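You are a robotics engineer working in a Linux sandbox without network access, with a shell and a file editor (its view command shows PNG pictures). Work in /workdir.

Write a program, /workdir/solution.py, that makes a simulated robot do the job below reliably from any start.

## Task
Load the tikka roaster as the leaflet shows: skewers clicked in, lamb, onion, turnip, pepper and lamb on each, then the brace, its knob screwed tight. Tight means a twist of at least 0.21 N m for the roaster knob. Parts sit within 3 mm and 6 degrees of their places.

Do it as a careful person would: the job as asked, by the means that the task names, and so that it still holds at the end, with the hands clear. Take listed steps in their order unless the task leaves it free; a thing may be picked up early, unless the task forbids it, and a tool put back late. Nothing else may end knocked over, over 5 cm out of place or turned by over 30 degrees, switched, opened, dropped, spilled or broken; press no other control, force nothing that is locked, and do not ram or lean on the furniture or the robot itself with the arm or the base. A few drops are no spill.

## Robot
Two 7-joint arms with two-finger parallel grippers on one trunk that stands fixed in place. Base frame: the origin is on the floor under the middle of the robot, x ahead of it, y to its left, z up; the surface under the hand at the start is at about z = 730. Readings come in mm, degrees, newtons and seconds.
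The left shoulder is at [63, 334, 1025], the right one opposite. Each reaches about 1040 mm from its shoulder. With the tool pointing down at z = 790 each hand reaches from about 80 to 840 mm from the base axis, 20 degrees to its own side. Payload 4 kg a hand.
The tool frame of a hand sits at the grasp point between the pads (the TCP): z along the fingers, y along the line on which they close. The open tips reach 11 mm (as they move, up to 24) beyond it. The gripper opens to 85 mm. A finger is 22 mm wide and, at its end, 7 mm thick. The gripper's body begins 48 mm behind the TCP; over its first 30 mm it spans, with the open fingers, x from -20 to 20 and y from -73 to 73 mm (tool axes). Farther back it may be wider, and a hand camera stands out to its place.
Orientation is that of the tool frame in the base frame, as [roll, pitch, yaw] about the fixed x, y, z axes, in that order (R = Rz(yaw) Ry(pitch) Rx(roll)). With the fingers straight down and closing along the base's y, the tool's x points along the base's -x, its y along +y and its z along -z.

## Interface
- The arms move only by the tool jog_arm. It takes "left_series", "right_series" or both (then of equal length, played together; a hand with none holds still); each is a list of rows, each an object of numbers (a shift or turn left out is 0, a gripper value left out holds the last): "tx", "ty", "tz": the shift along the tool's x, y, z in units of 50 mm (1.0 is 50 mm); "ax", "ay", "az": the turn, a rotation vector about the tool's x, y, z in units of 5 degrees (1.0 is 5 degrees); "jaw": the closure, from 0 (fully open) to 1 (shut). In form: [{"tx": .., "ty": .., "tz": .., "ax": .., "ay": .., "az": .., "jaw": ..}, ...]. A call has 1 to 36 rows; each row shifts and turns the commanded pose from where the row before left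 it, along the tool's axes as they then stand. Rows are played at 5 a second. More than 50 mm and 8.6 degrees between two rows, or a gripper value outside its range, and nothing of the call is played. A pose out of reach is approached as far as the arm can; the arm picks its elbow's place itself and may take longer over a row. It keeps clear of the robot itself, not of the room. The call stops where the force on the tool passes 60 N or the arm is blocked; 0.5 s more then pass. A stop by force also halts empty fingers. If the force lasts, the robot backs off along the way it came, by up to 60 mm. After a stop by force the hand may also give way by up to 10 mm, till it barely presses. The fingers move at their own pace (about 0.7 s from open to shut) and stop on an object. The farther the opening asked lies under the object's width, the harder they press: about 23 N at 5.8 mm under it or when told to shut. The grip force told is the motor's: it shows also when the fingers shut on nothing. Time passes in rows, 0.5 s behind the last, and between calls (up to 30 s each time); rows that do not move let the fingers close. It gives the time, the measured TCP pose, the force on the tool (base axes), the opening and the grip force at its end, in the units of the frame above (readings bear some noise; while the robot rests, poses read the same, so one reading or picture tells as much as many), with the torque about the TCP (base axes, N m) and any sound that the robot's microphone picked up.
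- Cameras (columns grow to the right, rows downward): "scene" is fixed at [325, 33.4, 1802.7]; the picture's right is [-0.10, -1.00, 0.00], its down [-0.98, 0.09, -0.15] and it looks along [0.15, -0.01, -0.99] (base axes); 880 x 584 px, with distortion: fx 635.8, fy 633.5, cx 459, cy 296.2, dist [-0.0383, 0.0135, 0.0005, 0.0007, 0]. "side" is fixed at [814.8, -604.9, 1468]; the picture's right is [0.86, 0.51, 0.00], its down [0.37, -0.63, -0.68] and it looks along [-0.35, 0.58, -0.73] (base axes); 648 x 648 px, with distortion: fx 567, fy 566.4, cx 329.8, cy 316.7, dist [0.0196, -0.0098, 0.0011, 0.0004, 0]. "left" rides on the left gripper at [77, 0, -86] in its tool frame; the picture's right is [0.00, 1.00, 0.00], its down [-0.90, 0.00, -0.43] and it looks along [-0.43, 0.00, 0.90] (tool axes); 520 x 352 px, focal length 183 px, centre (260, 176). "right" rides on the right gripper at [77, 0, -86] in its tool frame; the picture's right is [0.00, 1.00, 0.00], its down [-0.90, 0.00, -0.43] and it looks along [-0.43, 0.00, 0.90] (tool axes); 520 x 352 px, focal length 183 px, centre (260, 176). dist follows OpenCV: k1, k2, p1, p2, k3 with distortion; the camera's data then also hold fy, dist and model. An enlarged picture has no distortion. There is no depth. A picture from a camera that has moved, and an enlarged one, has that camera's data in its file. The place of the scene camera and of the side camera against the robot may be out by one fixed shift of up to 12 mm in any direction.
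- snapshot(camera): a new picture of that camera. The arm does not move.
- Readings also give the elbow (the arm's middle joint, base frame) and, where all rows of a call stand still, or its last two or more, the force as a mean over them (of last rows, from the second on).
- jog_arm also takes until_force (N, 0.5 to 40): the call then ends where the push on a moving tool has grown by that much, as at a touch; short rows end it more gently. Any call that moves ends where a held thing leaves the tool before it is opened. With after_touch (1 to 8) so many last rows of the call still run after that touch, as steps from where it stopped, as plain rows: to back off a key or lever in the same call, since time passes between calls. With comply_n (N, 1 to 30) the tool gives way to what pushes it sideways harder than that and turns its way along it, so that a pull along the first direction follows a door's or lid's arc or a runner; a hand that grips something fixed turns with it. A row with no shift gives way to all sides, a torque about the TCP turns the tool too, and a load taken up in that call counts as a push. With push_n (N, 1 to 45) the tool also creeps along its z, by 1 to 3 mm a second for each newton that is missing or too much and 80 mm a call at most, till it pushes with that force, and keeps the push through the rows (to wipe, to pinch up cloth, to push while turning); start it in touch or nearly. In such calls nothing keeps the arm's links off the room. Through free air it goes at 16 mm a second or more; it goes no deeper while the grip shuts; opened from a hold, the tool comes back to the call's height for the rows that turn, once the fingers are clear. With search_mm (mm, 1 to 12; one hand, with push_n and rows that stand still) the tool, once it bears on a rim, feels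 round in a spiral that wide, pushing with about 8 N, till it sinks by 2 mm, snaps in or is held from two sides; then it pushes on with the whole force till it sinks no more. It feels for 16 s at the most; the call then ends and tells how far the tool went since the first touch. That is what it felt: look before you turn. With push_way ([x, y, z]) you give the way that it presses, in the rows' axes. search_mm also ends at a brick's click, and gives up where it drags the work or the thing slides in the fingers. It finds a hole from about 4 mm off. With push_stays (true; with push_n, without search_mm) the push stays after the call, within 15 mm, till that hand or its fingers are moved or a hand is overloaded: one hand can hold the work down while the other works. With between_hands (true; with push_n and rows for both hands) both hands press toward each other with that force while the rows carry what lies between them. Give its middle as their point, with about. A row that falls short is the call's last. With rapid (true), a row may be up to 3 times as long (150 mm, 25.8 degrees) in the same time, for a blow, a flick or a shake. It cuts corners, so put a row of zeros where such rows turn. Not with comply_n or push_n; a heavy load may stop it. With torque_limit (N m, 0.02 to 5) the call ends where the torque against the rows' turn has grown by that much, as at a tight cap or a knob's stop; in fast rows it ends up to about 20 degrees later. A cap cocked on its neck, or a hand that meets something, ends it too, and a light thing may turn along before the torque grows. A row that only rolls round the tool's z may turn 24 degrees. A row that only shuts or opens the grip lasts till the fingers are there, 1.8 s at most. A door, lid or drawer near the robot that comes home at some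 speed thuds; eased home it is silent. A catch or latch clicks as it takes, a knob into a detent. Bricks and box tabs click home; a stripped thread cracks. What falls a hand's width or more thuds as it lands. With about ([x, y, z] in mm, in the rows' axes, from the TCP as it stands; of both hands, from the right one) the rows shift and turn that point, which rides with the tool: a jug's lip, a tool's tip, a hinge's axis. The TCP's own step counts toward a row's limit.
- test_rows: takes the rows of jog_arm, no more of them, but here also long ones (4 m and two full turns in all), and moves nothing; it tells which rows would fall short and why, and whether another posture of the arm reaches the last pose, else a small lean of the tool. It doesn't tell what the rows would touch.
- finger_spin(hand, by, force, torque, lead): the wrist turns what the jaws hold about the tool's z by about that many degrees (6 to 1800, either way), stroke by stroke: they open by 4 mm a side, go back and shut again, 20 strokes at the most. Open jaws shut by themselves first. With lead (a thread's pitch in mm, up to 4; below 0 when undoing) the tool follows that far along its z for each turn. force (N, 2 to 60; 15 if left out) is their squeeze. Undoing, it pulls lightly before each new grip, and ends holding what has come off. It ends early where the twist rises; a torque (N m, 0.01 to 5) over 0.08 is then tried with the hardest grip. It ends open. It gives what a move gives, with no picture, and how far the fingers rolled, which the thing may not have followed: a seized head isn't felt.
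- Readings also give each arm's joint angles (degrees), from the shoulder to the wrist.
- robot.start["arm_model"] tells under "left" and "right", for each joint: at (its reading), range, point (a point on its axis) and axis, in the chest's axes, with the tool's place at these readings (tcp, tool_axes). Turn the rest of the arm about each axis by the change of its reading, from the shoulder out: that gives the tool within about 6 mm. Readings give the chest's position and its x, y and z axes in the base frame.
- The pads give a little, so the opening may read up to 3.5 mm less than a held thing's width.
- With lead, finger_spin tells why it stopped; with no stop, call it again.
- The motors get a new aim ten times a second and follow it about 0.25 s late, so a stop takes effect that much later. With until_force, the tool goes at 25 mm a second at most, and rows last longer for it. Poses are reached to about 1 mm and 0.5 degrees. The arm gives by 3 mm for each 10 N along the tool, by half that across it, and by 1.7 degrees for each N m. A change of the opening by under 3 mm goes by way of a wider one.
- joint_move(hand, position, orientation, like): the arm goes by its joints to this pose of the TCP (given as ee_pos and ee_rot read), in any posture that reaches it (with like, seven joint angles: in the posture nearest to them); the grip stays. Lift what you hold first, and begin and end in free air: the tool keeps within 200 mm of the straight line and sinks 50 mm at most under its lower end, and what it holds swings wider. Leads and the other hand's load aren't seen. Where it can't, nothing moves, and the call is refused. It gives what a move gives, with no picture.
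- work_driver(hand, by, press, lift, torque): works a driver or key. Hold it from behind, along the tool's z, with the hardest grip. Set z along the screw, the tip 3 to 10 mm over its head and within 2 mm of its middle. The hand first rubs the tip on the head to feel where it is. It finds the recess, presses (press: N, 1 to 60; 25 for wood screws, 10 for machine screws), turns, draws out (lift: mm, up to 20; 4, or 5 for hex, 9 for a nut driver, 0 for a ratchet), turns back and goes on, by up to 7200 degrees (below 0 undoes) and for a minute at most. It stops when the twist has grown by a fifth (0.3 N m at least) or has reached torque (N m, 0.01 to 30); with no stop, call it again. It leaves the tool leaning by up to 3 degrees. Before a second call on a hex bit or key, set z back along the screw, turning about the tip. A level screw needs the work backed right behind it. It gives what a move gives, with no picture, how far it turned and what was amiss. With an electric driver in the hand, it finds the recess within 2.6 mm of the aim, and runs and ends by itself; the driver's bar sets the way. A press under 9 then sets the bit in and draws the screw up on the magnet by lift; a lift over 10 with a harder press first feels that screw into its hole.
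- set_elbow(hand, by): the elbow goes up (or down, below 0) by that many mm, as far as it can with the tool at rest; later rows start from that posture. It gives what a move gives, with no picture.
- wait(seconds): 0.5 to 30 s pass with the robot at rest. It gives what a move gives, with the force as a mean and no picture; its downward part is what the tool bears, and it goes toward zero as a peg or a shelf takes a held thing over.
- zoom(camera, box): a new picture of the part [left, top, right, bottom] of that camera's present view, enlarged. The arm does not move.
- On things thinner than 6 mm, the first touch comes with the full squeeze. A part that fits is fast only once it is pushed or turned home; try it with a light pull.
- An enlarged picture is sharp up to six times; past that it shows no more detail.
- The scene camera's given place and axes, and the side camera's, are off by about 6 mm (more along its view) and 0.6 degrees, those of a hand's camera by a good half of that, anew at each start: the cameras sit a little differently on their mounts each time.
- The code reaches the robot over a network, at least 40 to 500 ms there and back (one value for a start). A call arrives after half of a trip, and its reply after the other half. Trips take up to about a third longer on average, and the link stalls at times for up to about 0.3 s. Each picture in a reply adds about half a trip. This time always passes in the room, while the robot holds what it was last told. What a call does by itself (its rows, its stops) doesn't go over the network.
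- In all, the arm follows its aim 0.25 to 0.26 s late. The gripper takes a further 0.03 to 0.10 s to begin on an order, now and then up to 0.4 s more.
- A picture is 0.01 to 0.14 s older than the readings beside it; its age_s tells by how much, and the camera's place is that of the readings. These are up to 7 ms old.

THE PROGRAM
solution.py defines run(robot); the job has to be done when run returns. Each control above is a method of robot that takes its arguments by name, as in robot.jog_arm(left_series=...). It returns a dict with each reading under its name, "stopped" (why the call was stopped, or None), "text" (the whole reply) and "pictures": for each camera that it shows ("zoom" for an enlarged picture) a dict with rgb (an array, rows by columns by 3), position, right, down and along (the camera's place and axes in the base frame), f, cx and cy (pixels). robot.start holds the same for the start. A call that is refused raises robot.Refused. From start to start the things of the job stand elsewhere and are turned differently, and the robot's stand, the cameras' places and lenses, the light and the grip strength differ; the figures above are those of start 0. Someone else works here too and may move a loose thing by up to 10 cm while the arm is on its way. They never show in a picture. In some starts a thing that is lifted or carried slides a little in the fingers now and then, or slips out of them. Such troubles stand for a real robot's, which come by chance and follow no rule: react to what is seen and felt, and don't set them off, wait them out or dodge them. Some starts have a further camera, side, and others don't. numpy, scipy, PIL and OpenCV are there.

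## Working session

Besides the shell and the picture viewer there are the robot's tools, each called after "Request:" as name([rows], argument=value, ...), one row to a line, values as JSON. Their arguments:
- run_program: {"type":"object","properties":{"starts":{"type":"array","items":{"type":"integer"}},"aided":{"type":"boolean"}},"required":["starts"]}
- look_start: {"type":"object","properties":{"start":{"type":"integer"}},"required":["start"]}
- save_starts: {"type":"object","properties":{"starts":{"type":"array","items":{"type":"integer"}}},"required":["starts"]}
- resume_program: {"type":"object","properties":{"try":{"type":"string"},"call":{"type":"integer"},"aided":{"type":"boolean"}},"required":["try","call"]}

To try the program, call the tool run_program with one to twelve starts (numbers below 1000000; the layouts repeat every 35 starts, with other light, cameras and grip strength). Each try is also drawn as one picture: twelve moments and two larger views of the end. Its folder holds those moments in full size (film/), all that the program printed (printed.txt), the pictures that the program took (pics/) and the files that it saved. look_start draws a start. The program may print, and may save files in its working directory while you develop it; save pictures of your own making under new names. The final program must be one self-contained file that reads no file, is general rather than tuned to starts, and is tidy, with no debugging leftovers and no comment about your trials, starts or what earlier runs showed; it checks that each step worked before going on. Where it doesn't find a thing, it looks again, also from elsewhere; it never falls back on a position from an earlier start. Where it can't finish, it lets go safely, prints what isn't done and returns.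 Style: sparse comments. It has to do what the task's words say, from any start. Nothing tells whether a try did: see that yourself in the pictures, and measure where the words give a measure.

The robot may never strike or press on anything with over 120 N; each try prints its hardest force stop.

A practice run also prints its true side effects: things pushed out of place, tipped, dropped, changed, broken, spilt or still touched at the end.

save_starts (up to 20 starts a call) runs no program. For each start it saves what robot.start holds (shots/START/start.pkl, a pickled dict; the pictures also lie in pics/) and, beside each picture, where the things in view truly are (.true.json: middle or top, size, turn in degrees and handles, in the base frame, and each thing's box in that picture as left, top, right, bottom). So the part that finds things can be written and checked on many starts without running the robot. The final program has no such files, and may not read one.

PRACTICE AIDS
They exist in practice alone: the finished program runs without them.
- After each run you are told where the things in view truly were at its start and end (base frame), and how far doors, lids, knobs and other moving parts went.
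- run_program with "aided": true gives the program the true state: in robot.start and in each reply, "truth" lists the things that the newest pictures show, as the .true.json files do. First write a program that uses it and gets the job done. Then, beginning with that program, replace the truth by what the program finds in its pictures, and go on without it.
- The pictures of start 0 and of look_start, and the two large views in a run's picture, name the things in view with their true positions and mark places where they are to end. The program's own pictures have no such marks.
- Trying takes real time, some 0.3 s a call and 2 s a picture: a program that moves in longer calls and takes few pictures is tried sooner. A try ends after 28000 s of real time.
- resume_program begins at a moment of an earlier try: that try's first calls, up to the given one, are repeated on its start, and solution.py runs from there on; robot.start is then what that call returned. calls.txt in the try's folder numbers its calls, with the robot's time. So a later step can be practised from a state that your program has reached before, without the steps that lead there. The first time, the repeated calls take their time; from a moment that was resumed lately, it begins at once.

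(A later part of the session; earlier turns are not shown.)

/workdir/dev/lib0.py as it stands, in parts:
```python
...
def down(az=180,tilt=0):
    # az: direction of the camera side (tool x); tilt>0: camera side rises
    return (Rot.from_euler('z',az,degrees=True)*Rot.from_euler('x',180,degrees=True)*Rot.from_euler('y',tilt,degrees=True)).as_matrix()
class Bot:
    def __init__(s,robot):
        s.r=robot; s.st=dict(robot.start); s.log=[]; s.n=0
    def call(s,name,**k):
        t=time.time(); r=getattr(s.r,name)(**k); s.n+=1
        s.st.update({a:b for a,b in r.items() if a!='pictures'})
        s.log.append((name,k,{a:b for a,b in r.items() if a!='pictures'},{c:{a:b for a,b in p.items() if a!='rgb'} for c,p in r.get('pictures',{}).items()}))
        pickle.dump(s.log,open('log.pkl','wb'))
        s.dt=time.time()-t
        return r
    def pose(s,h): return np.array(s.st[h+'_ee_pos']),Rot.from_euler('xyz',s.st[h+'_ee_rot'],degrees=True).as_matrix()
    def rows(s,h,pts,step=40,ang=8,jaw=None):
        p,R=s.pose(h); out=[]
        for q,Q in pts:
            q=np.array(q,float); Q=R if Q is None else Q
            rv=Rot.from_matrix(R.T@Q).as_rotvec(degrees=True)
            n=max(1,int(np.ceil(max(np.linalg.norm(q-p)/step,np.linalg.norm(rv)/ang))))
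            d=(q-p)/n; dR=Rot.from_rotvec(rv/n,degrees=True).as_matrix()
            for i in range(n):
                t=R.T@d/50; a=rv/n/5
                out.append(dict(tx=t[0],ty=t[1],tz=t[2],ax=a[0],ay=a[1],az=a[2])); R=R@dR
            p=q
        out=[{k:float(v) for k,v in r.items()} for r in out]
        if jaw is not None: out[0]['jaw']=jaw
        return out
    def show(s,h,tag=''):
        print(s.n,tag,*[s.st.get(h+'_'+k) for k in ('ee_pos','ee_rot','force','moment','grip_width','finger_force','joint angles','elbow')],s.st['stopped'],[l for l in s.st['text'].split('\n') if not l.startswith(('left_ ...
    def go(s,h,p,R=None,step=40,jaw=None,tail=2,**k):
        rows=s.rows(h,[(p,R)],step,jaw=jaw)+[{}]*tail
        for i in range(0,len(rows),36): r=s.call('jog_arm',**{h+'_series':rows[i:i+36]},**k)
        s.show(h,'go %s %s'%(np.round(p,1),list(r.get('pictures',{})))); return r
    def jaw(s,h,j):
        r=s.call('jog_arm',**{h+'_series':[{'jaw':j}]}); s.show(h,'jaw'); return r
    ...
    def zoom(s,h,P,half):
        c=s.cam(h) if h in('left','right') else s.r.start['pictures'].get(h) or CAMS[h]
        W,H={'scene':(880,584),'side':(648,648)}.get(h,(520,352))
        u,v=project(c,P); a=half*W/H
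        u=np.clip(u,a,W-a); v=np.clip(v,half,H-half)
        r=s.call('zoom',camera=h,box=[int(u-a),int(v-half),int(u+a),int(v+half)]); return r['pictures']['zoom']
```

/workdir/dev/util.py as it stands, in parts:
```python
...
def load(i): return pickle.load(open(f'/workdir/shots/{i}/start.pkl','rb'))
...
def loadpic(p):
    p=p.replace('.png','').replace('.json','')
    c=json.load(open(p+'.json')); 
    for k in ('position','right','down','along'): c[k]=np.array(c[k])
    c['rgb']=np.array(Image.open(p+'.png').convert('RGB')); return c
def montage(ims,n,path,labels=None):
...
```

Request:
run_program(starts=[3])

```text
start 3: the program ran to its end; ended at 75 s after 60 calls; force stops 0; side effects: none; picture: runs/005_start3/film.png
truly, at the start (base frame, mm): roaster base middle [557.0, 74.0, 815.0], turned -93.0 degrees; pierced lamb piece middle [580.0, 357.0, 752.0], turned -140.0 degrees; pierced lamb piece middle [675.0, 434.0, 743.0], turned 80.0 degrees; pierced lamb piece middle [340.0, 348.0, 743.0], turned 127.0 degrees; pierced onion piece middle [654.0, -103.0, 747.0], turned -26.0 degrees; pierced onion piece middle [643.0, -172.0, 747.0], turned 153.0 degrees; pierced onion piece middle [536.0, -267.0, 744.0], turned 177.0 degrees; pierced turnip piece middle [364.0, -202.0, 740.0], turned -57.0 degrees; pierced turnip piece middle [343.0, -87.0, 740.0], turned 81.0 degrees; pierced turnip piece middle [700.0, 129.0, 740.0], turned -78.0 degrees; pierced pepper piece middle [349.0, 80.0, 737.0], turned 176.0 degrees; pierced pepper piece middle [505.0, -154.0, 746.0], turned -88.0 degrees; pierced pepper piece middle [413.0, -14.0, 737.0], turned -10.0 degrees; pierced lamb piece middle [407.0, 243.0, 743.0], turned 64.0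 degrees; pierced lamb piece middle [646.0, 310.0, 743.0], turned -169.0 degrees; pierced lamb piece middle [402.0, 182.0, 743.0], turned 170.0 degrees
truly, at the end (base frame, mm): roaster base middle [557.0, 74.0, 815.0], turned -93.0 degrees; pierced lamb piece middle [580.0, 357.0, 752.0], turned -140.0 degrees; pierced lamb piece middle [675.0, 434.0, 743.0], turned 80.0 degrees; pierced lamb piece middle [340.0, 348.0, 743.0], turned 127.0 degrees; pierced onion piece middle [654.0, -103.0, 747.0], turned -26.0 degrees; pierced onion piece middle [643.0, -172.0, 747.0], turned 153.0 degrees; pierced onion piece middle [536.0, -267.0, 744.0], turned 177.0 degrees; pierced turnip piece middle [364.0, -202.0, 740.0], turned -57.0 degrees; pierced turnip piece middle [343.0, -87.0, 740.0], turned 81.0 degrees; pierced turnip piece middle [700.0, 129.0, 740.0], turned -78.0 degrees; pierced pepper piece middle [349.0, 80.0, 737.0], turned 176.0 degrees; pierced pepper piece middle [505.0, -154.0, 746.0], turned -88.0 degrees; pierced pepper piece middle [413.0, -14.0, 737.0], turned -10.0 degrees; pierced lamb piece middle [407.0, 243.0, 743.0], turned 64.0 degrees; pierced lamb piece middle [646.0, 310.0, 743.0], turned -169.0 degrees; pierced lamb piece middle [402.0, 182.0, 743.0], turned 170.0 degrees
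```

```bash
cd /workdir; d=$(ls -d runs/* | tail -1); echo $d; grep . $d/printed.txt | cut -c1-330; cd dev; python3 - <<E
from util import *
import glob
f=sorted(glob.glob('../$d/pics/*zoom*.png')); print([x[-12:-9] for x in f])
ims=[np.array(Image.open(x).convert('RGB')) for x in f]
montage([ims[i] for i in (8,9,10,11,12,13,14,25,26)],3,'../v/a.jpg')
E
```

```text
runs/005_start3
1 go [ 400  300 1050] [] [400.1, 299.7, 1048.8] [180.0, 0.0, -140.2] [-0.7, -0.4, 0.4] [0.01, 0.01, 0.0] 85.3 0.2 [-13.9, 6.3, -20.9, 99.9, 2.3, 74.2, 132.7] [101.3, 346.4, 1444.6] None []
2 go [557  74 950] [] [557.9, 72.7, 949.7] [179.9, -0.2, -160.1] [0.1, 0.4, -0.8] [0.03, 0.02, 0.01] 85.2 0.1 [26.1, 56.5, -42.2, 42.8, 33.9, 89.3, 146.6] [376.1, -183.4, 1263.5] None []
6 go [557  74 950] [] [556.0, 76.2, 950.0] [179.8, 0.3, 120.2] [0.2, 0.9, 0.4] [-0.01, 0.0, -0.01] 85.2 0.1 [30.5, 53.5, -27.4, 43.8, 22.1, 86.2, 71.0] [355.4, -166.1, 1277.9] None []
10 go [557  74 950] [] [556.8, 73.6, 950.5] [-179.8, 0.1, 30.0] [0.3, -0.2, 0.4] [0.02, 0.01, -0.04] 85.2 0.1 [35.4, 51.7, -10.2, 43.9, 7.8, 85.0, -12.5] [330.3, -144.0, 1286.4] None []
14 go [540  40 950] [] [539.3, 38.9, 949.3] [-179.7, 0.1, -60.2] [0.9, -0.3, -0.2] [0.01, -0.03, -0.03] 85.2 0.0 [40.5, 44.6, 6.9, 57.5, -5.0, 77.8, -94.7] [289.9, -143.3, 1324.6] None []
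18 go [500  10 930] [] [500.2, 10.7, 929.3] [179.9, -30.2, 45.1] [0.0, -0.5, 0.5] [0.0, 0.04, -0.01] 85.2 0.2 [17.9, 26.1, -23.2, 107.9, 18.3, 18.5, -7.2] [234.2, -276.3, 1402.5] None []
22 go [510   0 880] [] [509.5, -1.6, 879.8] [179.8, -49.5, 45.2] [1.0, 0.5, 0.8] [0.0, 0.03, 0.01] 85.2 0.1 [25.7, 32.9, -5.3, 128.8, 18.3, -31.1, -3.7] [265.4, -236.5, 1378.8] None []
26 go [480 -30 980] [] [481.4, -29.4, 979.4] [-179.7, -20.1, 29.8] [-0.5, -0.2, -0.1] [-0.03, -0.03, 0.0] 85.2 0.1 [29.3, 19.5, -9.6, 99.8, 8.6, 41.3, -13.5] [182.7, -265.3, 1421.3] None []
27 go [ 660 -160  930] [] [660.8, -158.2, 929.3] [179.9, -20.3, 0.0] [-0.6, 0.6, -0.6] [0.03, -0.01, 0.02] 85.2 0.0 [20.7, 35.6, 2.7, 82.3, 7.3, 43.2, -23.3] [293.5, -247.9, 1369.6] None []
29 go [ 650 -160  860] [] [649.0, -161.8, 863.4] [-179.8, -50.0, 0.1] [-0.2, -0.1, -0.2] [-0.01, -0.02, -0.01] 85.2 0.0 [53.5, 45.1, 41.4, 118.8, 8.6, -21.7, -42.6] [243.9, -93.0, 1321.1] None []
31 go [ 640 -220  860] [] [639.6, -220.7, 860.7] [-179.7, -49.9, 29.4] [0.4, -0.1, 0.0] [-0.03, 0.02, 0.04] 85.2 0.2 [14.7, 39.9, 22.6, 121.1, 53.8, -44.0, -34.4] [322.9, -267.1, 1346.7] None []
33 go [ 450 -300 1000] [] [449.7, -301.8, 999.4] [179.8, 0.1, 0.2] [-0.4, 0.2, -0.2] [-0.01, 0.04, -0.05] 85.2 0.1 [55.3, 25.4, 73.3, 100.7, 154.9, -73.2, -155.7] [175.1, -182.5, 1402.0] None []
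34 go [557  74 950] [] [559.8, 74.6, 954.5] [179.9, 0.0, -159.9] [0.1, -0.2, -0.3] [0.01, 0.0, -0.02] 85.3 0.0 [14.0, 40.9, -25.8, 67.9, 17.3, 74.9, 121.1] [327.6, 269.4, 1344.8] None []
38 go [557  74 950] [] [554.3, 73.9, 946.8] [-180.0, -0.1, -79.9] [-0.2, -0.2, -1.2] [-0.04, 0.05, 0.01] 85.3 0.1 [23.3, 38.3, -7.5, 70.6, 4.8, 71.4, 49.3] [300.7, 234.8, 1355.2] None []
42 go [557  74 950] [] [557.0, 75.4, 950.2] [-180.0, 0.0, 0.0] [-0.8, -0.1, -0.2] [0.03, 0.0, -0.02] 85.3 0.1 [33.8, 38.1, 12.8, 70.2, -8.2, 72.5, -21.1] [277.4, 186.1, 1356.7] None []
46 go [557  74 950] [] [558.2, 73.1, 951.0] [179.9, 0.0, 80.2] [0.6, -0.1, -0.2] [-0.02, -0.04, 0.01] 85.3 0.1 [43.2, 40.1, 31.1, 70.3, -20.1, 74.7, -93.2] [263.6, 148.0, 1343.9] None []
50 go [490 120 930] [] [490.1, 119.4, 928.1] [180.0, -29.7, -35.1] [-0.1, 0.4, 0.2] [0.0, -0.03, -0.01] 85.3 0.0 [9.0, 17.0, -15.5, 121.1, -6.8, 13.5, 18.6] [181.7, 316.8, 1429.6] None []
54 go [600 300 950] [] [599.5, 300.0, 950.6] [-179.9, -19.9, 0.0] [0.0, -0.4, -0.7] [-0.01, -0.02, -0.04] 85.3 0.2 [8.2, 23.7, 6.1, 98.7, -2.3, 37.8, -1.5] [231.3, 310.3, 1410.2] None []
55 go [740 300 830] [] [742.3, 297.4, 831.8] [179.7, -24.9, 0.2] [0.1, -0.4, -0.2] [-0.03, 0.01, 0.03] 85.3 0.2 [5.6, 47.1, 4.4, 82.0, -4.5, 26.2, 0.1] [366.5, 306.6, 1311.4] None []
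57 go [700 300 790] [] [698.7, 301.7, 788.8] [-179.8, -50.2, -0.2] [-0.5, 0.8, 0.1] [0.01, 0.0, -0.01] 85.3 0.1 [4.8, 50.6, 1.4, 115.3, -4.0, -36.0, 0.0] [386.9, 308.7, 1294.1] None []
59 go [600 300 950] [] [596.4, 301.2, 951.7] [-179.8, -19.9, -0.3] [-0.1, -1.0, -0.5] [0.03, 0.05, -0.03] 85.3 0.0 [9.3, 23.2, 7.8, 99.3, -3.4, 37.8, 0.0] [224.8, 307.4, 1411.8] None []
['005', '006', '009', '010', '014', '015', '019', '020', '024', '025', '028', '029', '033', '035', '038', '043', '044', '048', '049', '052', '053', '057', '058', '062', '063', '067', '069']
```

View /workdir/v/a.jpg

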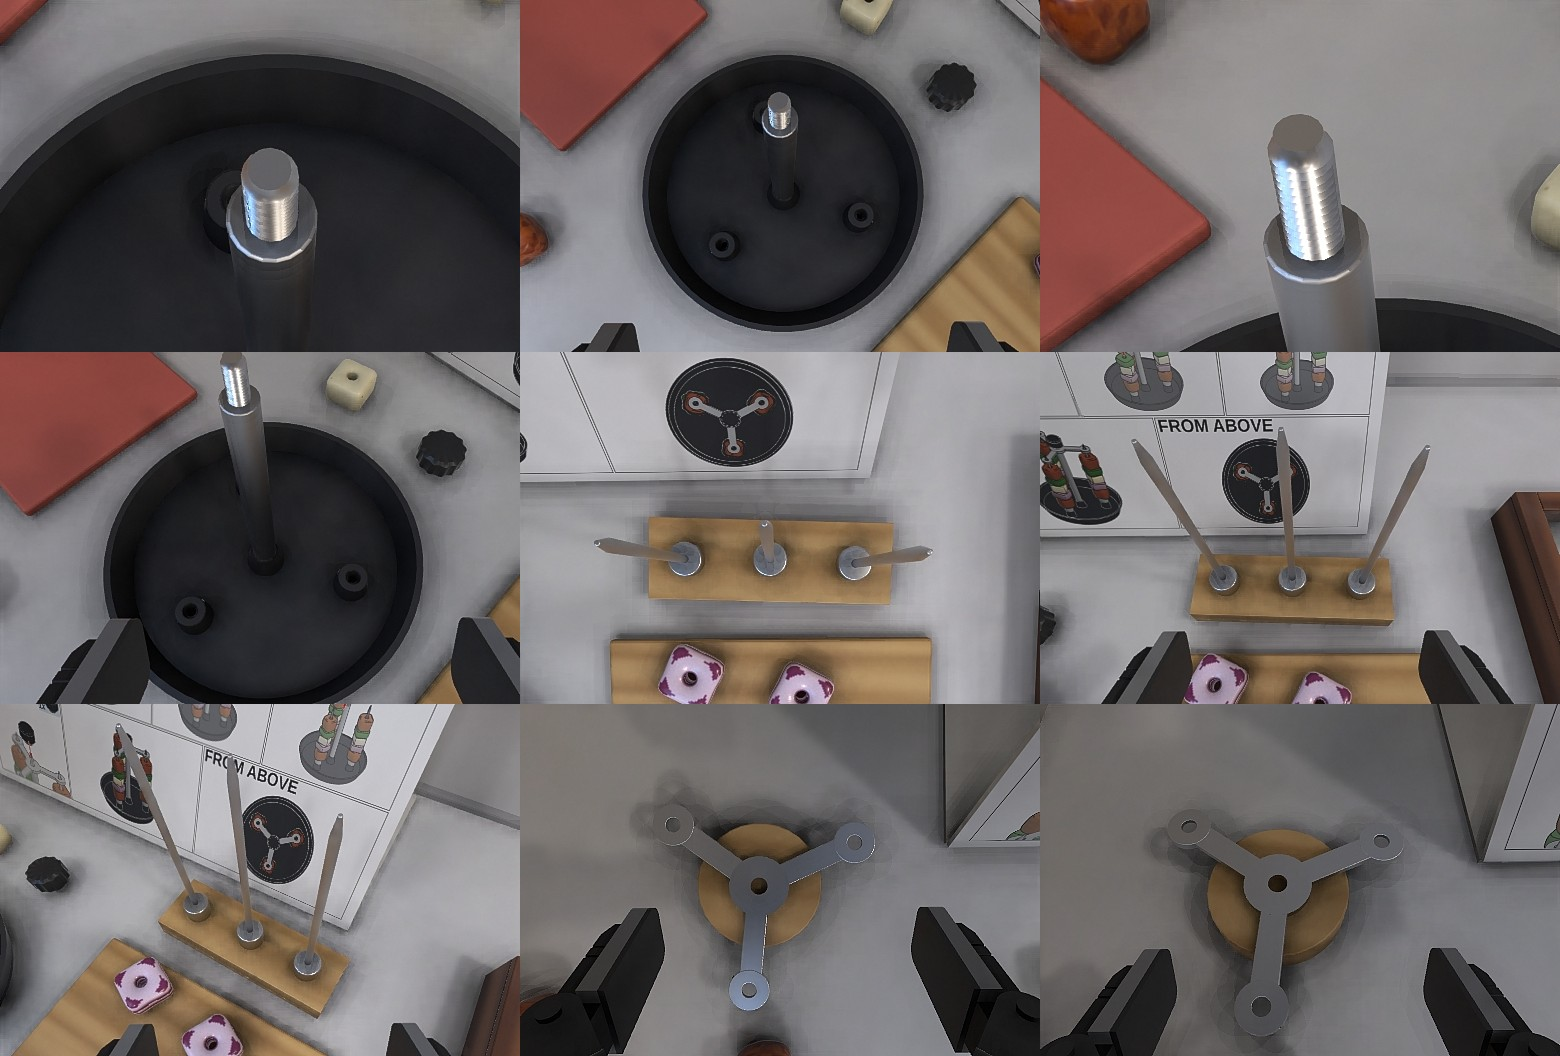

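```bash
cd /workdir/dev; cat > fit0.py <<'E'
from util import *
import glob,sys
from scipy.spatial.transform import Rotation as Rot
from scipy.optimize import least_squares
from scipy.ndimage import map_coordinates, gaussian_filter
d='../runs/005_start3'
L=pickle.load(open(d+'/log.pkl','rb'))
f=sorted(glob.glob(d+'/pics/*zoom*.png'))
V=[];k=0;last=None
for name,arg,r,pics in L:
    if 'left_ee_pos' in r: last=r
    if name=='zoom':
        c=loadpic(f[k]);k+=1; h=arg['camera']; c['h']=h
        c['p']=np.array(last[h+'_ee_pos']); c['R']=Rot.from_euler('xyz',last[h+'_ee_rot'],degrees=True).as_matrix()
        C=np.array([c['right'],c['down'],c['along']]).T; c['C']=Rot.from_matrix(C).as_matrix()
        V.append(c)
if __name__=='__main__':
  C0=np.array([[0,1,0],[-.9026,0,-.4305],[-.4305,0,.9026]]).T
  for c in V[::2]: print(c['h'],(c['R'].T@(c['position']-c['p'])).round(2),Rot.from_matrix(c['R'].T@c['C']@C0.T).as_rotvec(degrees=True).round(2),(c['position']-c['p']-c['R']@[76.8,0,-86.5]).round(2))
  # commanded pose hypotheses
  s=load(3); cmd={h:(np.array(s[h+'_ee_pos']),Rot.from_euler('xyz',s[h+'_ee_rot'],degrees=True).as_matrix()) for h in('left','right')}; prev=s
  def play(p,R,rows):
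    for w in rows:
        p=p+R@[50*w.get(k,0) for k in('tx','ty','tz')]; R=R@Rot.from_rotvec([5*w.get(k,0) for k in('ax','ay','az')],degrees=True).as_matrix()
    return p,R
  for i,(name,arg,r,pics) in enumerate(L):
    if name=='jog_arm':
        h='left' if 'left_series' in arg else 'right'
        cmd[h]=play(*cmd[h],arg[h+'_series']); m=play(np.array(prev[h+'_ee_pos']),Rot.from_euler('xyz',prev[h+'_ee_rot'],degrees=True).as_matrix(),arg[h+'_series'])
        rr=L[i+1][2] if L[i+1][0]=='wait' else r
        print(h,(rr[h+'_ee_pos']-cmd[h][0]).round(1),(rr[h+'_ee_pos']-m[0]).round(1),(np.array(rr[h+'_ee_pos'])-r[h+'_ee_pos']).round(1),Rot.from_matrix(Rot.from_euler('xyz',rr[h+'_ee_rot'],degrees=True).as_matrix()@cmd[h][1].T).as_rotvec(degrees=True).round(2))
    if 'left_ee_pos' in r: prev=r
E
python3 fit0.py
```

```text
right [ 77.28  -0.38 -86.63] [-0.04 -0.07  0.05] [-0.32 -0.52  0.13]
right [ 76.19  -0.57 -86.3 ] [-0.09  0.08  0.03] [-0.18 -0.81 -0.2 ]
right [ 76.21   0.57 -86.27] [0.02 0.14 0.02] [-0.22 -0.79 -0.23]
right [ 77.37   0.75 -86.54] [ 0.07 -0.01  0.1 ] [-0.37 -0.87  0.04]
right [ 76.17   0.22 -86.88] [0.   0.13 0.01] [-0.36 -0.67  0.01]
right [ 76.5    0.39 -86.73] [-0.06  0.11  0.05] [ 0.02 -0.53 -0.08]
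right [ 76.73   0.65 -86.66] [0.01 0.02 0.03] [-0.12 -0.65  0.13]
right [ 76.57   0.76 -86.69] [0.04 0.05 0.07] [ 0.12 -0.81 -0.06]
left [ 76.7   -0.21 -86.7 ] [-0.01 -0.07 -0.  ] [ 0.17 -0.17  0.2 ]
left [ 76.95  -0.17 -86.47] [ 0.06 -0.06  0.01] [ 0.19 -0.12 -0.03]
left [ 7.73e+01  7.00e-02 -8.67e+01] [0.12 0.09 0.  ] [ 0.5  -0.07  0.2 ]
left [ 76.35   0.51 -86.5 ] [0.02 0.15 0.09] [ 0.43 -0.53  0.  ]
left [ 7.775e+01 -5.000e-02 -8.632e+01] [ 0.05 -0.04  0.08] [ 0.78 -0.48  0.31]
left [ 7.736e+01 -4.000e-02 -8.619e+01] [-0.02 -0.    0.1 ] [0.6  0.04 0.23]
left [ 0.1 -0.3 -1.2] [ 0.1 -0.3 -1.2] [0. 0. 0.] [ 0.   0.  -0.2]
right [ 1.  -1.4  0. ] [ 1.  -1.5  0. ] [ 0.1 -0.2  0.3] [ 0.03  0.22 -0.1 ]
right [-0.2  1.  -0.2] [-1.2  2.4 -0.2] [-0.2  0.2 -0.2] [-0.13 -0.1   0.1 ]
right [-0.4  0.6  0.1] [-0.2 -0.4  0.3] [ 0.   0.  -0.2] [-0.06  0.17  0.1 ]
right [-1.  -0.5 -0.6] [-0.7 -1.1 -0.8] [ 0.   0.  -0.1] [ 0.18 -0.04 -0.  ]
right [-0.7  0.3 -1.2] [ 0.3  0.8 -0.5] [0.1 0.1 0.2] [ 0.26 -0.24 -0.05]
right [-0.8 -1.1 -1.1] [-0.3 -1.6  0.1] [0.2 0.  0.3] [-0.19  0.02 -0.  ]
right [ 0.6 -0.1 -1.6] [ 1.4  0.6 -0.6] [0. 0. 0.] [ 0.11  0.07 -0.1 ]
right [ 1.1  1.5 -2.8] [ 0.8  1.8 -0.7] [0. 0. 0.] [ 0.01 -0.23 -0.13]
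right [ 0.4 -0.3  0.6] [-1.  -1.8  3.4] [0. 0. 0.] [ 0.14 -0.23  0.12]
right [ 0.1 -1.   1.1] [-0.4 -0.7  0.7] [0. 0. 0.] [ 0.26 -0.04 -0.25]
right [-0.6 -2.6 -0. ] [-0.3 -1.8 -0.6] [0. 0. 0.] [ 0.06  0.06 -0.05]
left [ 2.1 -0.1  3.2] [2.7 0.6 4.5] [-0.1  0.   0. ] [ 0.09  0.03 -0.1 ]
left [-0.6 -0.2 -0.1] [-2.7 -0.1 -3.3] [ 0.   0.  -0.1] [-0.    0.02 -0.1 ]
left [-0.6  1.2  0.2] [0.  1.4 0.3] [0.  0.  0.1] [-0.    0.02 -0.2 ]
left [0.6 0.3 1.2] [ 1.2 -0.9  1. ] [0. 0. 0.] [-0.04 -0.18 -0.  ]
left [ 0.8 -0.4 -1. ] [ 0.1 -0.6 -2. ] [ 0.   0.  -0.1] [ 0.13  0.07 -0.1 ]
left [ 0.6 -0.6 -0.2] [-0.5 -0.   0.6] [0. 0. 0.] [ 0.23  0.17 -0.07]
left [ 2.6 -2.9  1.2] [ 2.3 -2.6  1.8] [0. 0. 0.] [-0.04  0.27  0.01]
left [ 1.1 -1.2  0.2] [-1.3  1.7 -1.2] [0. 0. 0.] [ 0.08  0.06 -0.04]
left [-2.3 -0.2  2. ] [-3.6  1.2  1.7] [0. 0. 0.] [ 0.27  0.16 -0.27]
```

```bash
cd /workdir/dev; cat > fit1.py <<'E'
from fit0 import *
C0=np.array([[0,1,0],[-.9026,0,-.4305],[-.4305,0,.9026]]).T; C0=Rot.from_matrix(C0).as_matrix()
MODE=sys.argv[1]
def cam(c,dl):
    if MODE=='cam': p,C=c['position'],c['C']
    else: p,C=c['p']+c['R']@[76.8,0,-86.5],c['R']@C0
    return p+C@dl[:3], C@Rot.from_rotvec(dl[3:],degrees=True).as_matrix()
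def proj(c,pc,P):
    q=(P-pc[0])@pc[1]; return q[:,:2]/q[:,2:]*c['f']+[c['cx'],c['cy']]
def circ(cx,cy,z,r,a): return np.stack([cx+r*np.cos(a),cy+r*np.sin(a),np.full_like(a,z)],1)
names='x y yaw zr Ri zs Rs rh rs zsh rsh rtop Ro'.split()
x0=np.array([557,74,-3+180,755,92,752,55,4,8.5,882,7,3,96])
def model(x):
    g=dict(zip(names,x)); M=[]
    a=np.linspace(0,2*np.pi,120,endpoint=False); b=a[::4]
    M.append((g['x'],g['y'],g['zr'],g['Ro'],a,1))
    M.append((g['x'],g['y'],g['zr'],g['Ri'],a,1))
    for k in range(3):
        t=np.radians(g['yaw']+120*k); X,Y=g['x']+g['Rs']*np.cos(t),g['y']+g['Rs']*np.sin(t)
        M.append((X,Y,g['zs'],g['rh'],b,1)); M.append((X,Y,g['zs'],g['rs'],b,-1))
    M.append((g['x'],g['y'],g['zsh'],g['rsh'],b,0)); M.append((g['x'],g['y'],900,g['rtop'],b,0))
    P=np.vstack([circ(*m[:5]) for m in M]); Q=np.vstack([circ(m[0],m[1],m[2],m[3],m[4]+0.01) for m in M]); O=np.vstack([circ(m[0],m[1],m[2],m[3]+.1,m[4]) for m in M])
    return P,Q,O,np.concatenate([[m[5]]*len(m[4]) for m in M]),np.concatenate([[i]*len(m[4]) for i,m in enumerate(M)])
W=[V[i] for i in list(range(12))+list(range(15,25))]
for c in W: c['g']=gaussian_filter(np.log(c['rgb'].mean(2)+12),0.8)
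N=len(x0); x=np.r_[x0,np.zeros(12),np.zeros(6*11)]
def dl(x,c,i):
    d=x[N:N+6] if c['h']=='left' else x[N+6:N+12]
    return d+x[N+12+6*(i//2):N+18+6*(i//2)]
for it,rng in enumerate([6,5,3,2,1.5,1.2,1,0.7,0.7]):
    P,Q,O,pol,grp=model(x[:N]); obs=[]
    for i,c in enumerate(W):
        pc=cam(c,dl(x,c,i)); u=proj(c,pc,P); t=proj(c,pc,Q)-u; n=np.c_[t[:,1],-t[:,0]]; n/=np.linalg.norm(n,axis=1)[:,None]
        n*=np.sign(((proj(c,pc,O)-u)*n).sum(1))[:,None]
        sc=c['f']/((P-pc[0])@pc[1][:,2])
        s=np.linspace(-1,1,41)[None]*(rng*sc)[:,None]
        def smp(o): return map_coordinates(c['g'],[u[:,1:]+(s+o)*n[:,1:]-.5,u[:,:1]+(s+o)*n[:,:1]-.5],order=1,cval=np.nan)
        G=smp(.7)-smp(-.7); G=np.where(pol[:,None]==0,abs(G),G*pol[:,None])
        ok=~np.isnan(G).any(1); G=np.nan_to_num(G); j=G.argmax(1); ok&=(j>0)&(j<40)&(G.max(1)>0.025); 
        if it<2: ok&=grp==0
        r=np.arange(len(j)); j=np.clip(j,1,39); a,b,e=G[r,j-1],G[r,j],G[r,j+1]
        off=s[r,j]+(s[:,1]-s[:,0])*0.5*(a-e)/(a-2*b+e-1e-9)
        obs.append((ok,(u+off[:,None]*n)[ok],n[ok]/sc[ok,None]))
    def res(x,split=False):
        P=model(x[:N])[0]; R=[((proj(c,cam(c,dl(x,c,i)),P[o[0]])-o[1])*o[2]).sum(1) for i,(c,o) in enumerate(zip(W,obs))]
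        if split: return R
        R=np.concatenate(R); k=rng/5; R=np.sign(R)*k*np.sqrt(np.log1p((R/k)**2))
        return np.r_[R,(x[:N]-x0)*(.02 if it>1 else 1),(x[12]-96)*100,x[N:N+12]*np.tile([.02]*3+[.2]*3,2),x[N+12:]*np.tile([1.]*3+[5]*3,11)*(1 if it>4 else 10)]
    x=least_squares(res,x,max_nfev=8).x
np.set_printoptions(suppress=True,precision=2,linewidth=150)
print(dict(zip(names,x[:N].round(2).tolist()))); print(x[N:N+12].reshape(2,6)); print(x[N+12:].reshape(-1,6))
R=res(x,True); G=np.concatenate([grp[o[0]] for o in obs]); R=np.concatenate(R); print([round(float(np.median(abs(R[G==k]))),3) for k in range(10)])
ims=[]
for i,c in enumerate(W):
    im=cv2.resize(c['rgb'],None,fx=1.5,fy=1.5); im=(255*(im/255)**.6).astype(np.uint8)
    for u in proj(c,cam(c,dl(x,c,i)),P): cv2.circle(im,tuple(np.int32((u*1.5-.5)*16)),10,(255,0,0),-1,cv2.LINE_AA,4)
    ims.append(im)
montage([ims[i] for i in (0,1,8,10)],2,'../v/a.jpg')
E
time python3 fit1.py ee; python3 fit1.py cam
```

```text
{'x': 556.9, 'y': 73.61, 'yaw': 177.06, 'zr': 753.92, 'Ri': 91.99, 'zs': 751.1, 'Rs': 56.13, 'rh': 4.42, 'rs': 8.7, 'zsh': 883.78, 'rsh': 6.99, 'rtop': 3.92, 'Ro': 96.0}
[[-0.45  3.29 -1.76 -0.06 -0.05  0.18]
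 [-1.5  -1.56  0.17  0.32  0.21  0.17]]
[[ 0.12  0.17 -0.04 -0.05 -0.02 -0.  ]
 [-0.22  0.21 -0.02 -0.03 -0.    0.01]
 [ 0.03  0.31  0.13 -0.03  0.04  0.01]
 [ 0.17  0.18 -0.1  -0.02 -0.01  0.02]
 [-0.14 -0.27 -0.17  0.03 -0.01 -0.02]
 [ 0.03 -0.6   0.19  0.1  -0.   -0.02]
 [ 0.06  0.03 -0.13 -0.02 -0.01 -0.  ]
 [ 0.07  0.11  0.09 -0.    0.02  0.  ]
 [ 0.03  0.2   0.02  0.01  0.   -0.02]
 [-0.14  0.23  0.21  0.02 -0.01  0.01]
 [-0.03 -0.57 -0.18 -0.   -0.    0.  ]]
[0.064, 0.065, 0.149, 0.124, 0.189, 0.132, 0.2, 0.129, 0.059, 0.138]
{'x': 557.0, 'y': 73.17, 'yaw': 177.01, 'zr': 753.95, 'Ri': 91.99, 'zs': 751.12, 'Rs': 56.13, 'rh': 4.42, 'rs': 8.7, 'zsh': 883.79, 'rsh': 6.99, 'rtop': 3.93, 'Ro': 96.0}
[[-0.37  3.36 -1.68 -0.07 -0.    0.21]
 [-1.51 -1.69  0.09  0.25  0.21  0.17]]
[[ 0.12  0.44  0.22  0.05 -0.04 -0.01]
 [ 0.16  0.22 -0.17 -0.04 -0.05 -0.01]
 [-0.07  0.21 -0.22 -0.09  0.05  0.02]
 [-0.15  0.21  0.07  0.01  0.03  0.03]
 [-0.01 -0.54 -0.13 -0.01  0.01 -0.  ]
 [-0.05 -0.53  0.23  0.08 -0.01 -0.02]
 [-0.22 -0.28 -0.13  0.06 -0.08 -0.01]
 [ 0.16 -0.22 -0.16  0.07  0.02  0.02]
 [ 0.33  0.41  0.24 -0.06  0.06  0.02]
 [-0.44  0.24  0.12 -0.1  -0.03 -0.02]
 [ 0.17 -0.15 -0.07  0.03  0.03 -0.01]]
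[0.065, 0.065, 0.146, 0.127, 0.197, 0.133, 0.208, 0.123, 0.063, 0.131]
real	0m27.301s
user	0m38.639s
sys	0m1.179s
```

View /workdir/v/a.jpg

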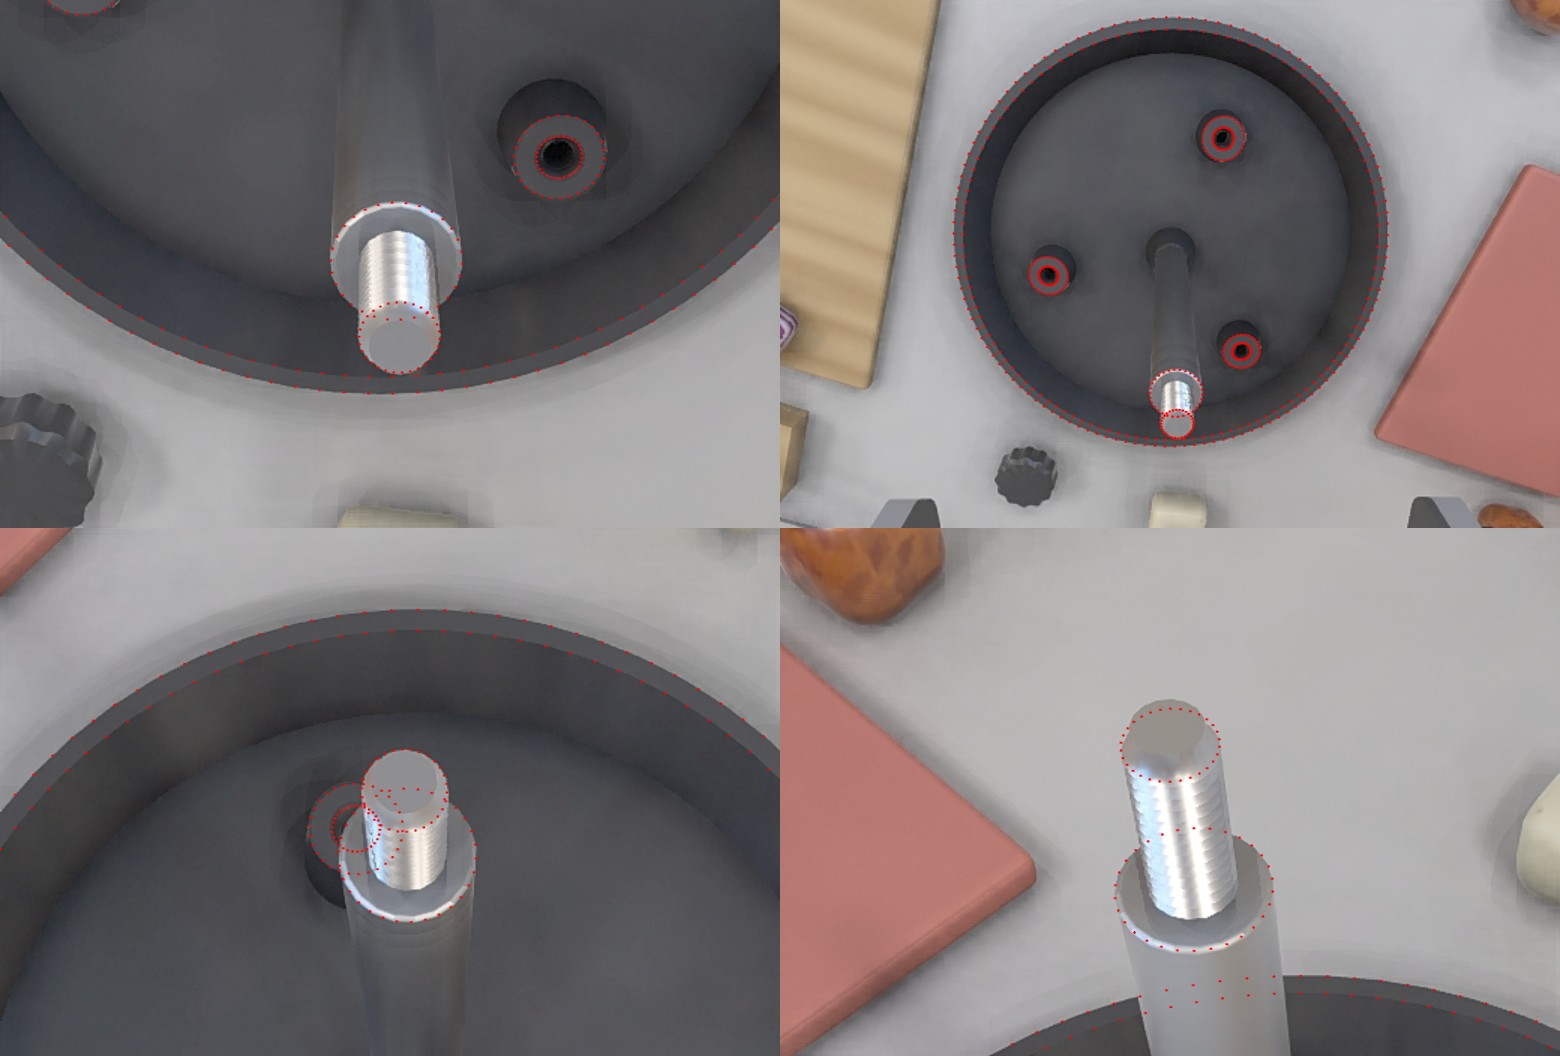

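```bash
cd /workdir/dev; sed -i "s/rtop Ro'/rtop Ro ztop'/; s/882,7,3,96\]/884,7,3,96,902]/; s/g\['y'\],900,g\['rtop'\]/g['y'],g['ztop'],g['rtop']/; s/\[6,5,3,2,1.5,1.2,1,0.7,0.7\]/[6,5,3,1.5,1,.7,.5,0.5]/; s/755,92,752,55,4,8.5/754,92,751,56,4.4,8.7/; s/if it<2: ok&=grp==0/if it<2: ok\&=grp==0\n        if it<5: ok\&=grp!=9/" fit1.py; sed -i 's/^montage.*//' fit1.py; export OMP_NUM_THREADS=1 OPENBLAS_NUM_THREADS=1; python3 fit1.py ee > /tmp/a & python3 fit1.py cam > /tmp/b; wait; paste /tmp/a /tmp/b
```

```text
{'x': 557.03, 'y': 73.65, 'yaw': 177.06, 'zr': 752.03, 'Ri': 91.99, 'zs': 749.23, 'Rs': 56.11, 'rh': 4.43, 'rs': 8.69, 'zsh': 882.06, 'rsh': 6.99, 'rtop': 2.99, 'Ro': 96.0, 'ztop': 900.21}	{'x': 557.11, 'y': 73.18, 'yaw': 177.01, 'zr': 752.41, 'Ri': 91.99, 'zs': 749.57, 'Rs': 56.12, 'rh': 4.43, 'rs': 8.69, 'zsh': 882.36, 'rsh': 6.99, 'rtop': 2.99, 'Ro': 96.0, 'ztop': 900.51}
[[-0.48  2.75  0.   -0.04 -0.05  0.18]	[[-0.39  2.9  -0.24 -0.06 -0.    0.21]
 [-1.5  -1.96  1.91  0.32  0.22  0.18]]	 [-1.5  -1.99  1.52  0.25  0.21  0.17]]
[[ 0.11  0.05 -0.   -0.02 -0.02 -0.01]	[[ 0.08  0.33  0.24  0.07 -0.04 -0.01]
 [-0.11 -0.05 -0.03 -0.   -0.    0.01]	 [ 0.23 -0.01 -0.16 -0.03 -0.05 -0.02]
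 [ 0.07  0.01  0.05  0.01  0.03  0.  ]	 [-0.02 -0.09 -0.28 -0.06  0.05  0.01]
 [-0.03 -0.06 -0.16  0.01 -0.01  0.02]	 [-0.31  0.1  -0.01  0.05  0.04  0.05]
 [-0.1   0.08 -0.03  0.01 -0.01 -0.01]	 [ 0.03 -0.24 -0.01 -0.02  0.01  0.  ]
 [ 0.07 -0.04  0.18 -0.    0.   -0.02]	 [-0.01 -0.09  0.22 -0.01 -0.   -0.02]
 [ 0.08 -0.   -0.11 -0.02 -0.   -0.  ]	 [-0.24 -0.32 -0.12  0.06 -0.08 -0.01]
 [-0.    0.01  0.06  0.    0.01  0.  ]	 [ 0.09 -0.34 -0.19  0.07  0.02  0.01]
 [ 0.03 -0.04 -0.06  0.02 -0.   -0.01]	 [ 0.34  0.21  0.17 -0.06  0.06  0.01]
 [-0.    0.06  0.14  0.03 -0.01  0.01]	 [-0.31  0.09  0.07 -0.1  -0.03 -0.02]
 [-0.1  -0.02 -0.04 -0.03 -0.    0.  ]]	 [ 0.12  0.36  0.07  0.03  0.03 -0.01]]
[0.065, 0.066, 0.135, 0.121, 0.174, 0.127, 0.173, 0.119, 0.054, 0.042]	[0.066, 0.064, 0.13, 0.117, 0.175, 0.123, 0.185, 0.117, 0.059, 0.042]
```

```bash
cd /workdir/dev; cat > fit2.py <<'E'
from fit0 import *
np.set_printoptions(suppress=True,precision=2,linewidth=150)
C0=Rot.from_matrix(np.array([[0,1,0],[-.9026,0,-.4305],[-.4305,0,.9026]]).T).as_matrix()
DL={'left':np.array([-0.48,2.75,0,-0.04,-0.05,0.18]),'right':np.array([-1.5,-1.96,1.91,0.32,0.22,0.18])}
def setup(c):
    p,C=c['p']+c['R']@[76.8,0,-86.5],c['R']@C0; dl=DL[c['h']]
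    c['o'],c['A']=p+C@dl[:3],C@Rot.from_rotvec(dl[3:],degrees=True).as_matrix()
    c['g']=cv2.GaussianBlur(np.log(c['rgb'].astype(np.float32)+12),(0,0),.8)
for c in V: setup(c)
def proj(c,P):
    q=(np.asarray(P,float)-c['o'])@c['A']; return q[...,:2]/q[...,2:]*c['f']+[c['cx'],c['cy']]
def ray(c,u): d=c['A']@[(u[0]-c['cx'])/c['f'],(u[1]-c['cy'])/c['f'],1]; return d/np.linalg.norm(d)
def tri(obs):
    M=[np.eye(3)-np.outer(ray(c,u),ray(c,u)) for c,u in obs]; return np.linalg.solve(sum(M),sum(m@c['o'] for m,(c,u) in zip(M,obs)))
def ring(c0,r,n=32):
    a=np.linspace(0,2*np.pi,n,endpoint=False); o=np.c_[np.cos(a),np.sin(a),0*a]; return np.asarray(c0)+r*o,np.c_[-o[:,1],o[:,0],0*a]
def fit(W,model,x,rngs):
    x=np.array(x,float)
    for rng in rngs:
        obs=[]
        for c in W:
            P,T=model(x,c); u=proj(c,P); t=proj(c,P+.01*T)-u; n=np.c_[t[:,1],-t[:,0]]; n/=np.linalg.norm(n,axis=1)[:,None]
            sc=c['f']/((P-c['o'])@c['A'][:,2]); s=np.linspace(-1,1,31)[None]*(rng*sc)[:,None]
            smp=lambda o: cv2.remap(c['g'],np.float32(u[:,:1]+(s+o)*n[:,:1]-.5),np.float32(u[:,1:]+(s+o)*n[:,1:]-.5),1,borderValue=(np.nan,)*3)
            G=np.linalg.norm(smp(.7)-smp(-.7),axis=2); ok=~np.isnan(G).any(1); G=np.nan_to_num(G); j=G.argmax(1); ok&=(j>0)&(j<30)&(G.max(1)>.04)
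            obs.append((ok,(u+s[np.arange(len(j)),j][:,None]*n)[ok],n[ok]/sc[ok,None]))
        res=lambda x: np.concatenate([((proj(c,model(x,c)[0][o[0]])-o[1])*o[2]).sum(1) for c,o in zip(W,obs)])
        r=least_squares(res,x,loss='cauchy',f_scale=rng/5); x=r.x
    print(x,np.median(abs(r.fun)).round(3),len(r.fun)); return x
cat=lambda L:(np.vstack([a for a,b in L]),np.vstack([b for a,b in L]))
if __name__=='__main__':
  W=V[12:15]
  tips=[[(597-520,191),(1135-1040,90),(119,21)],[(765-520,171),(1282-1040,78),(232,54)],[(932-520,201),(1428-1040,96),(340,111)]]
  cols=[[(686-520,206),(1223-1040,224),(197,201)],[(770-520,208),(1292-1040,226),(250,228)],[(855-520,210),(1361-1040,228),(308,258)]]
  for t,k in zip(tips,cols):
    t=tri(list(zip(W,t))); k=tri(list(zip(W,k))); print('tip',t,'collar',k)
    k=fit(W,lambda x,c:ring(x[:3],x[3]),np.r_[k,10],[2,1,.5])[:3]
    def rod(x,c):
        z=np.linspace(790,870,30); A=np.c_[x[0]+x[2]*(z-760)/100,x[1]+x[3]*(z-760)/100,z]; n=np.cross(A-c['o'],[0,0,1]); n/=np.linalg.norm(n,axis=1)[:,None]
        return np.vstack([A+n*x[4],A-n*x[4]]),np.tile([0,0,1.],(60,1))
    fit(W[1:],rod,[k[0],k[1],(t[0]-k[0])*.8,(t[1]-k[1])*.8,2.5],[2,1,.5])
  print('stand',[tri([(W[0],a),(W[1],b)]) for a,b in (((129,165),(158,202)),((373,172),(349,208)),((129,246),(151,263)),((371,252),(354,266)))])
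  print('leaflet',tri([(W[0],(351,125)),(W[1],(327,181)),(W[2],(348,219))]),tri([(W[1],(116,64)),(W[2],(208,42))]))
  print('knob',tri([(V[9],(431,85)),(V[11],(442,97))]))
  W=V[25:27]
  h=tri([(W[0],(239,181)),(W[1],(238,179))]); print(h)
  for a,b in (((152,120),(149,123)),((334,139),(341,137)),((229,286),(221,302))):
    e=tri([(W[0],a),(W[1],b)]); x=fit(W,lambda x,c:cat([ring(x[:3],x[3]),ring(x[:3],x[4])]),np.r_[e,4,12],[1.5,1,.5]); print(np.linalg.norm(x[:3]-h))
  fit(W,lambda x,c:cat([ring(x[:3],x[3]),ring(x[:3],x[4])]),np.r_[h,4.5,17],[1.5,1,.5])
  fit(W,lambda x,c:ring(x[:3],x[3],64),np.r_[h-[0,0,5],36],[3,1.5,1,.5])
  fit([V[i] for i in (7,9,11)],lambda x,c:ring(x[:3],x[3],64),np.r_[tri([(V[9],(431,85)),(V[11],(442,97))]),15],[3,1.5,1])
E
python3 fit2.py
```

```text
tip [ 720.8  -102.94  894.76] collar [ 727.82 -103.08  760.02]
[ 726.84 -102.87  761.67   10.03] 0.129 89
[ 727.08 -102.93   -4.81    0.04    2.39] 0.068 112
tip [ 726.84 -153.4   894.05] collar [ 726.39 -153.09  760.91]
[ 726.64 -153.16  761.83   10.  ] 0.102 90
[ 725.38 -153.36    1.26    0.25    2.49] 0.129 117
tip [ 717.41 -203.08  895.46] collar [ 724.88 -203.    761.74]
[ 724.03 -203.18  761.53    9.96] 0.112 86
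[ 723.9  -203.36   -4.51    0.31    2.41] 0.066 111
stand [array([753.09, -78.28, 748.7 ]), array([ 749.2 , -229.47,  745.51]), array([704.16, -76.92, 743.84]), array([ 699.94, -227.07,  750.56])]
leaflet [ 776.87 -214.54  746.48] [830.23 -55.93 813.72]
knob [694.24  42.28 749.65]
[755.49 311.91 751.8 ]
[787.39 357.36 752.43   3.86  11.06] 0.095 120
55.52070107441953
[777.78 261.02 752.78   3.89  11.  ] 0.073 114
55.56881388470303
[699.23 317.34 752.57   4.01  10.77] 0.09 117
56.524956453032004
[755.01 311.91 752.31   4.51  15.95] 0.083 116
[754.82 311.86 747.91  33.73] 0.096 105
[695.75  41.65 749.56  15.37] 0.351 160
```

```bash
cd /workdir; python3 - <<'E'
s=open('/workdir/dev/lib0.py').read()
s=s.replace("s.log=[]; s.n=0","s.log=[]; s.n=0; s.cmd={h:s.pose(h) for h in ('left','right')}")
s=s.replace("p,R=s.pose(h); out=[]","p,R=s.cmd[h]; out=[]")
s=s.replace("        if jaw is not None: out[0]","        s.cmd[h]=(p,R)\n        if jaw is not None: out[0]")
s=s.replace("        s.show(h,'go %s %s'%(np.round(p,1),list(r.get('pictures',{})))); return r","""        if r['stopped'] or k: s.cmd[h]=s.pose(h)
        s.show(h,'go %s'%(np.round(p,1))); return r
    def fine(s,h,p,R,n=2):
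        s.go(h,p,R,step=25)
        for i in range(n):
            q,Q=s.pose(h); c,C=s.cmd[h]; s.go(h,c+p-q,R@Q.T@C)
    def jog(s,h,rows,**k):
        r=s.call('jog_arm',**{h+'_series':rows},**k); s.show(h,'jog'); s.cmd[h]=s.pose(h); return r""")
s=s.replace("('ee_pos','ee_rot','force','moment','grip_width','finger_force','joint angles','elbow')","('ee_pos','ee_rot','force','moment','grip_width')")
s=s.replace("s.r.start['pictures'].get(h) or CAMS[h]","s.call('snapshot',camera=h)['pictures'][h]")
s+='''
def rv(v): return Rot.from_rotvec(v,degrees=True).as_matrix()
def align(a,b):
    a=np.array(a)/np.linalg.norm(a); b=np.array(b)/np.linalg.norm(b); c=np.cross(a,b); return rv(c/(np.linalg.norm(c)+1e-12)*np.degrees(np.arccos(np.clip(a@b,-1,1))))
Z=np.array([0,0,1.])
'''
open('/workdir/dev/lib0.py','w').write(s)
E
cat dev/lib0.py > solution.py; cat >> solution.py <<'E'
def run(robot):
    b=Bot(robot); h='right'
    b.go('left',[400,300,1050],down(250))
    b.go('left',[420,250,1000],down(-45,10))
    col=np.array([726.9,-102.9,761.7]); d=np.array([-.048,0,1]); d/=np.linalg.norm(d)
    b.go(h,[520,-190,1000],down(90,0),jaw=.65)
    R=align(Z,d)@down(0,22)
    b.go(h,col+d*180,R)
    b.fine(h,col+d*108,R); b.zoom(h,col+d*108,80)
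    b.jaw(h,1); b.zoom(h,col+d*60,80)
    b.go(h,col+d*138,R,step=10); b.zoom('side',col+d*20,40)
    b.go(h,col+d*190,R); 
    R=down(30,22); S=np.array([582.5,23.8,749.2])
    b.go(h,S+Z*(108+80),R)
    b.fine(h,S+Z*(108+40),R); b.zoom(h,S+Z*40,30); b.zoom(h,S+Z*80,80); b.zoom('side',S+Z*20,40); b.zoom('left',S+Z*20,30)
    print('\n'*3000)
E
```

```text
(no output)
```

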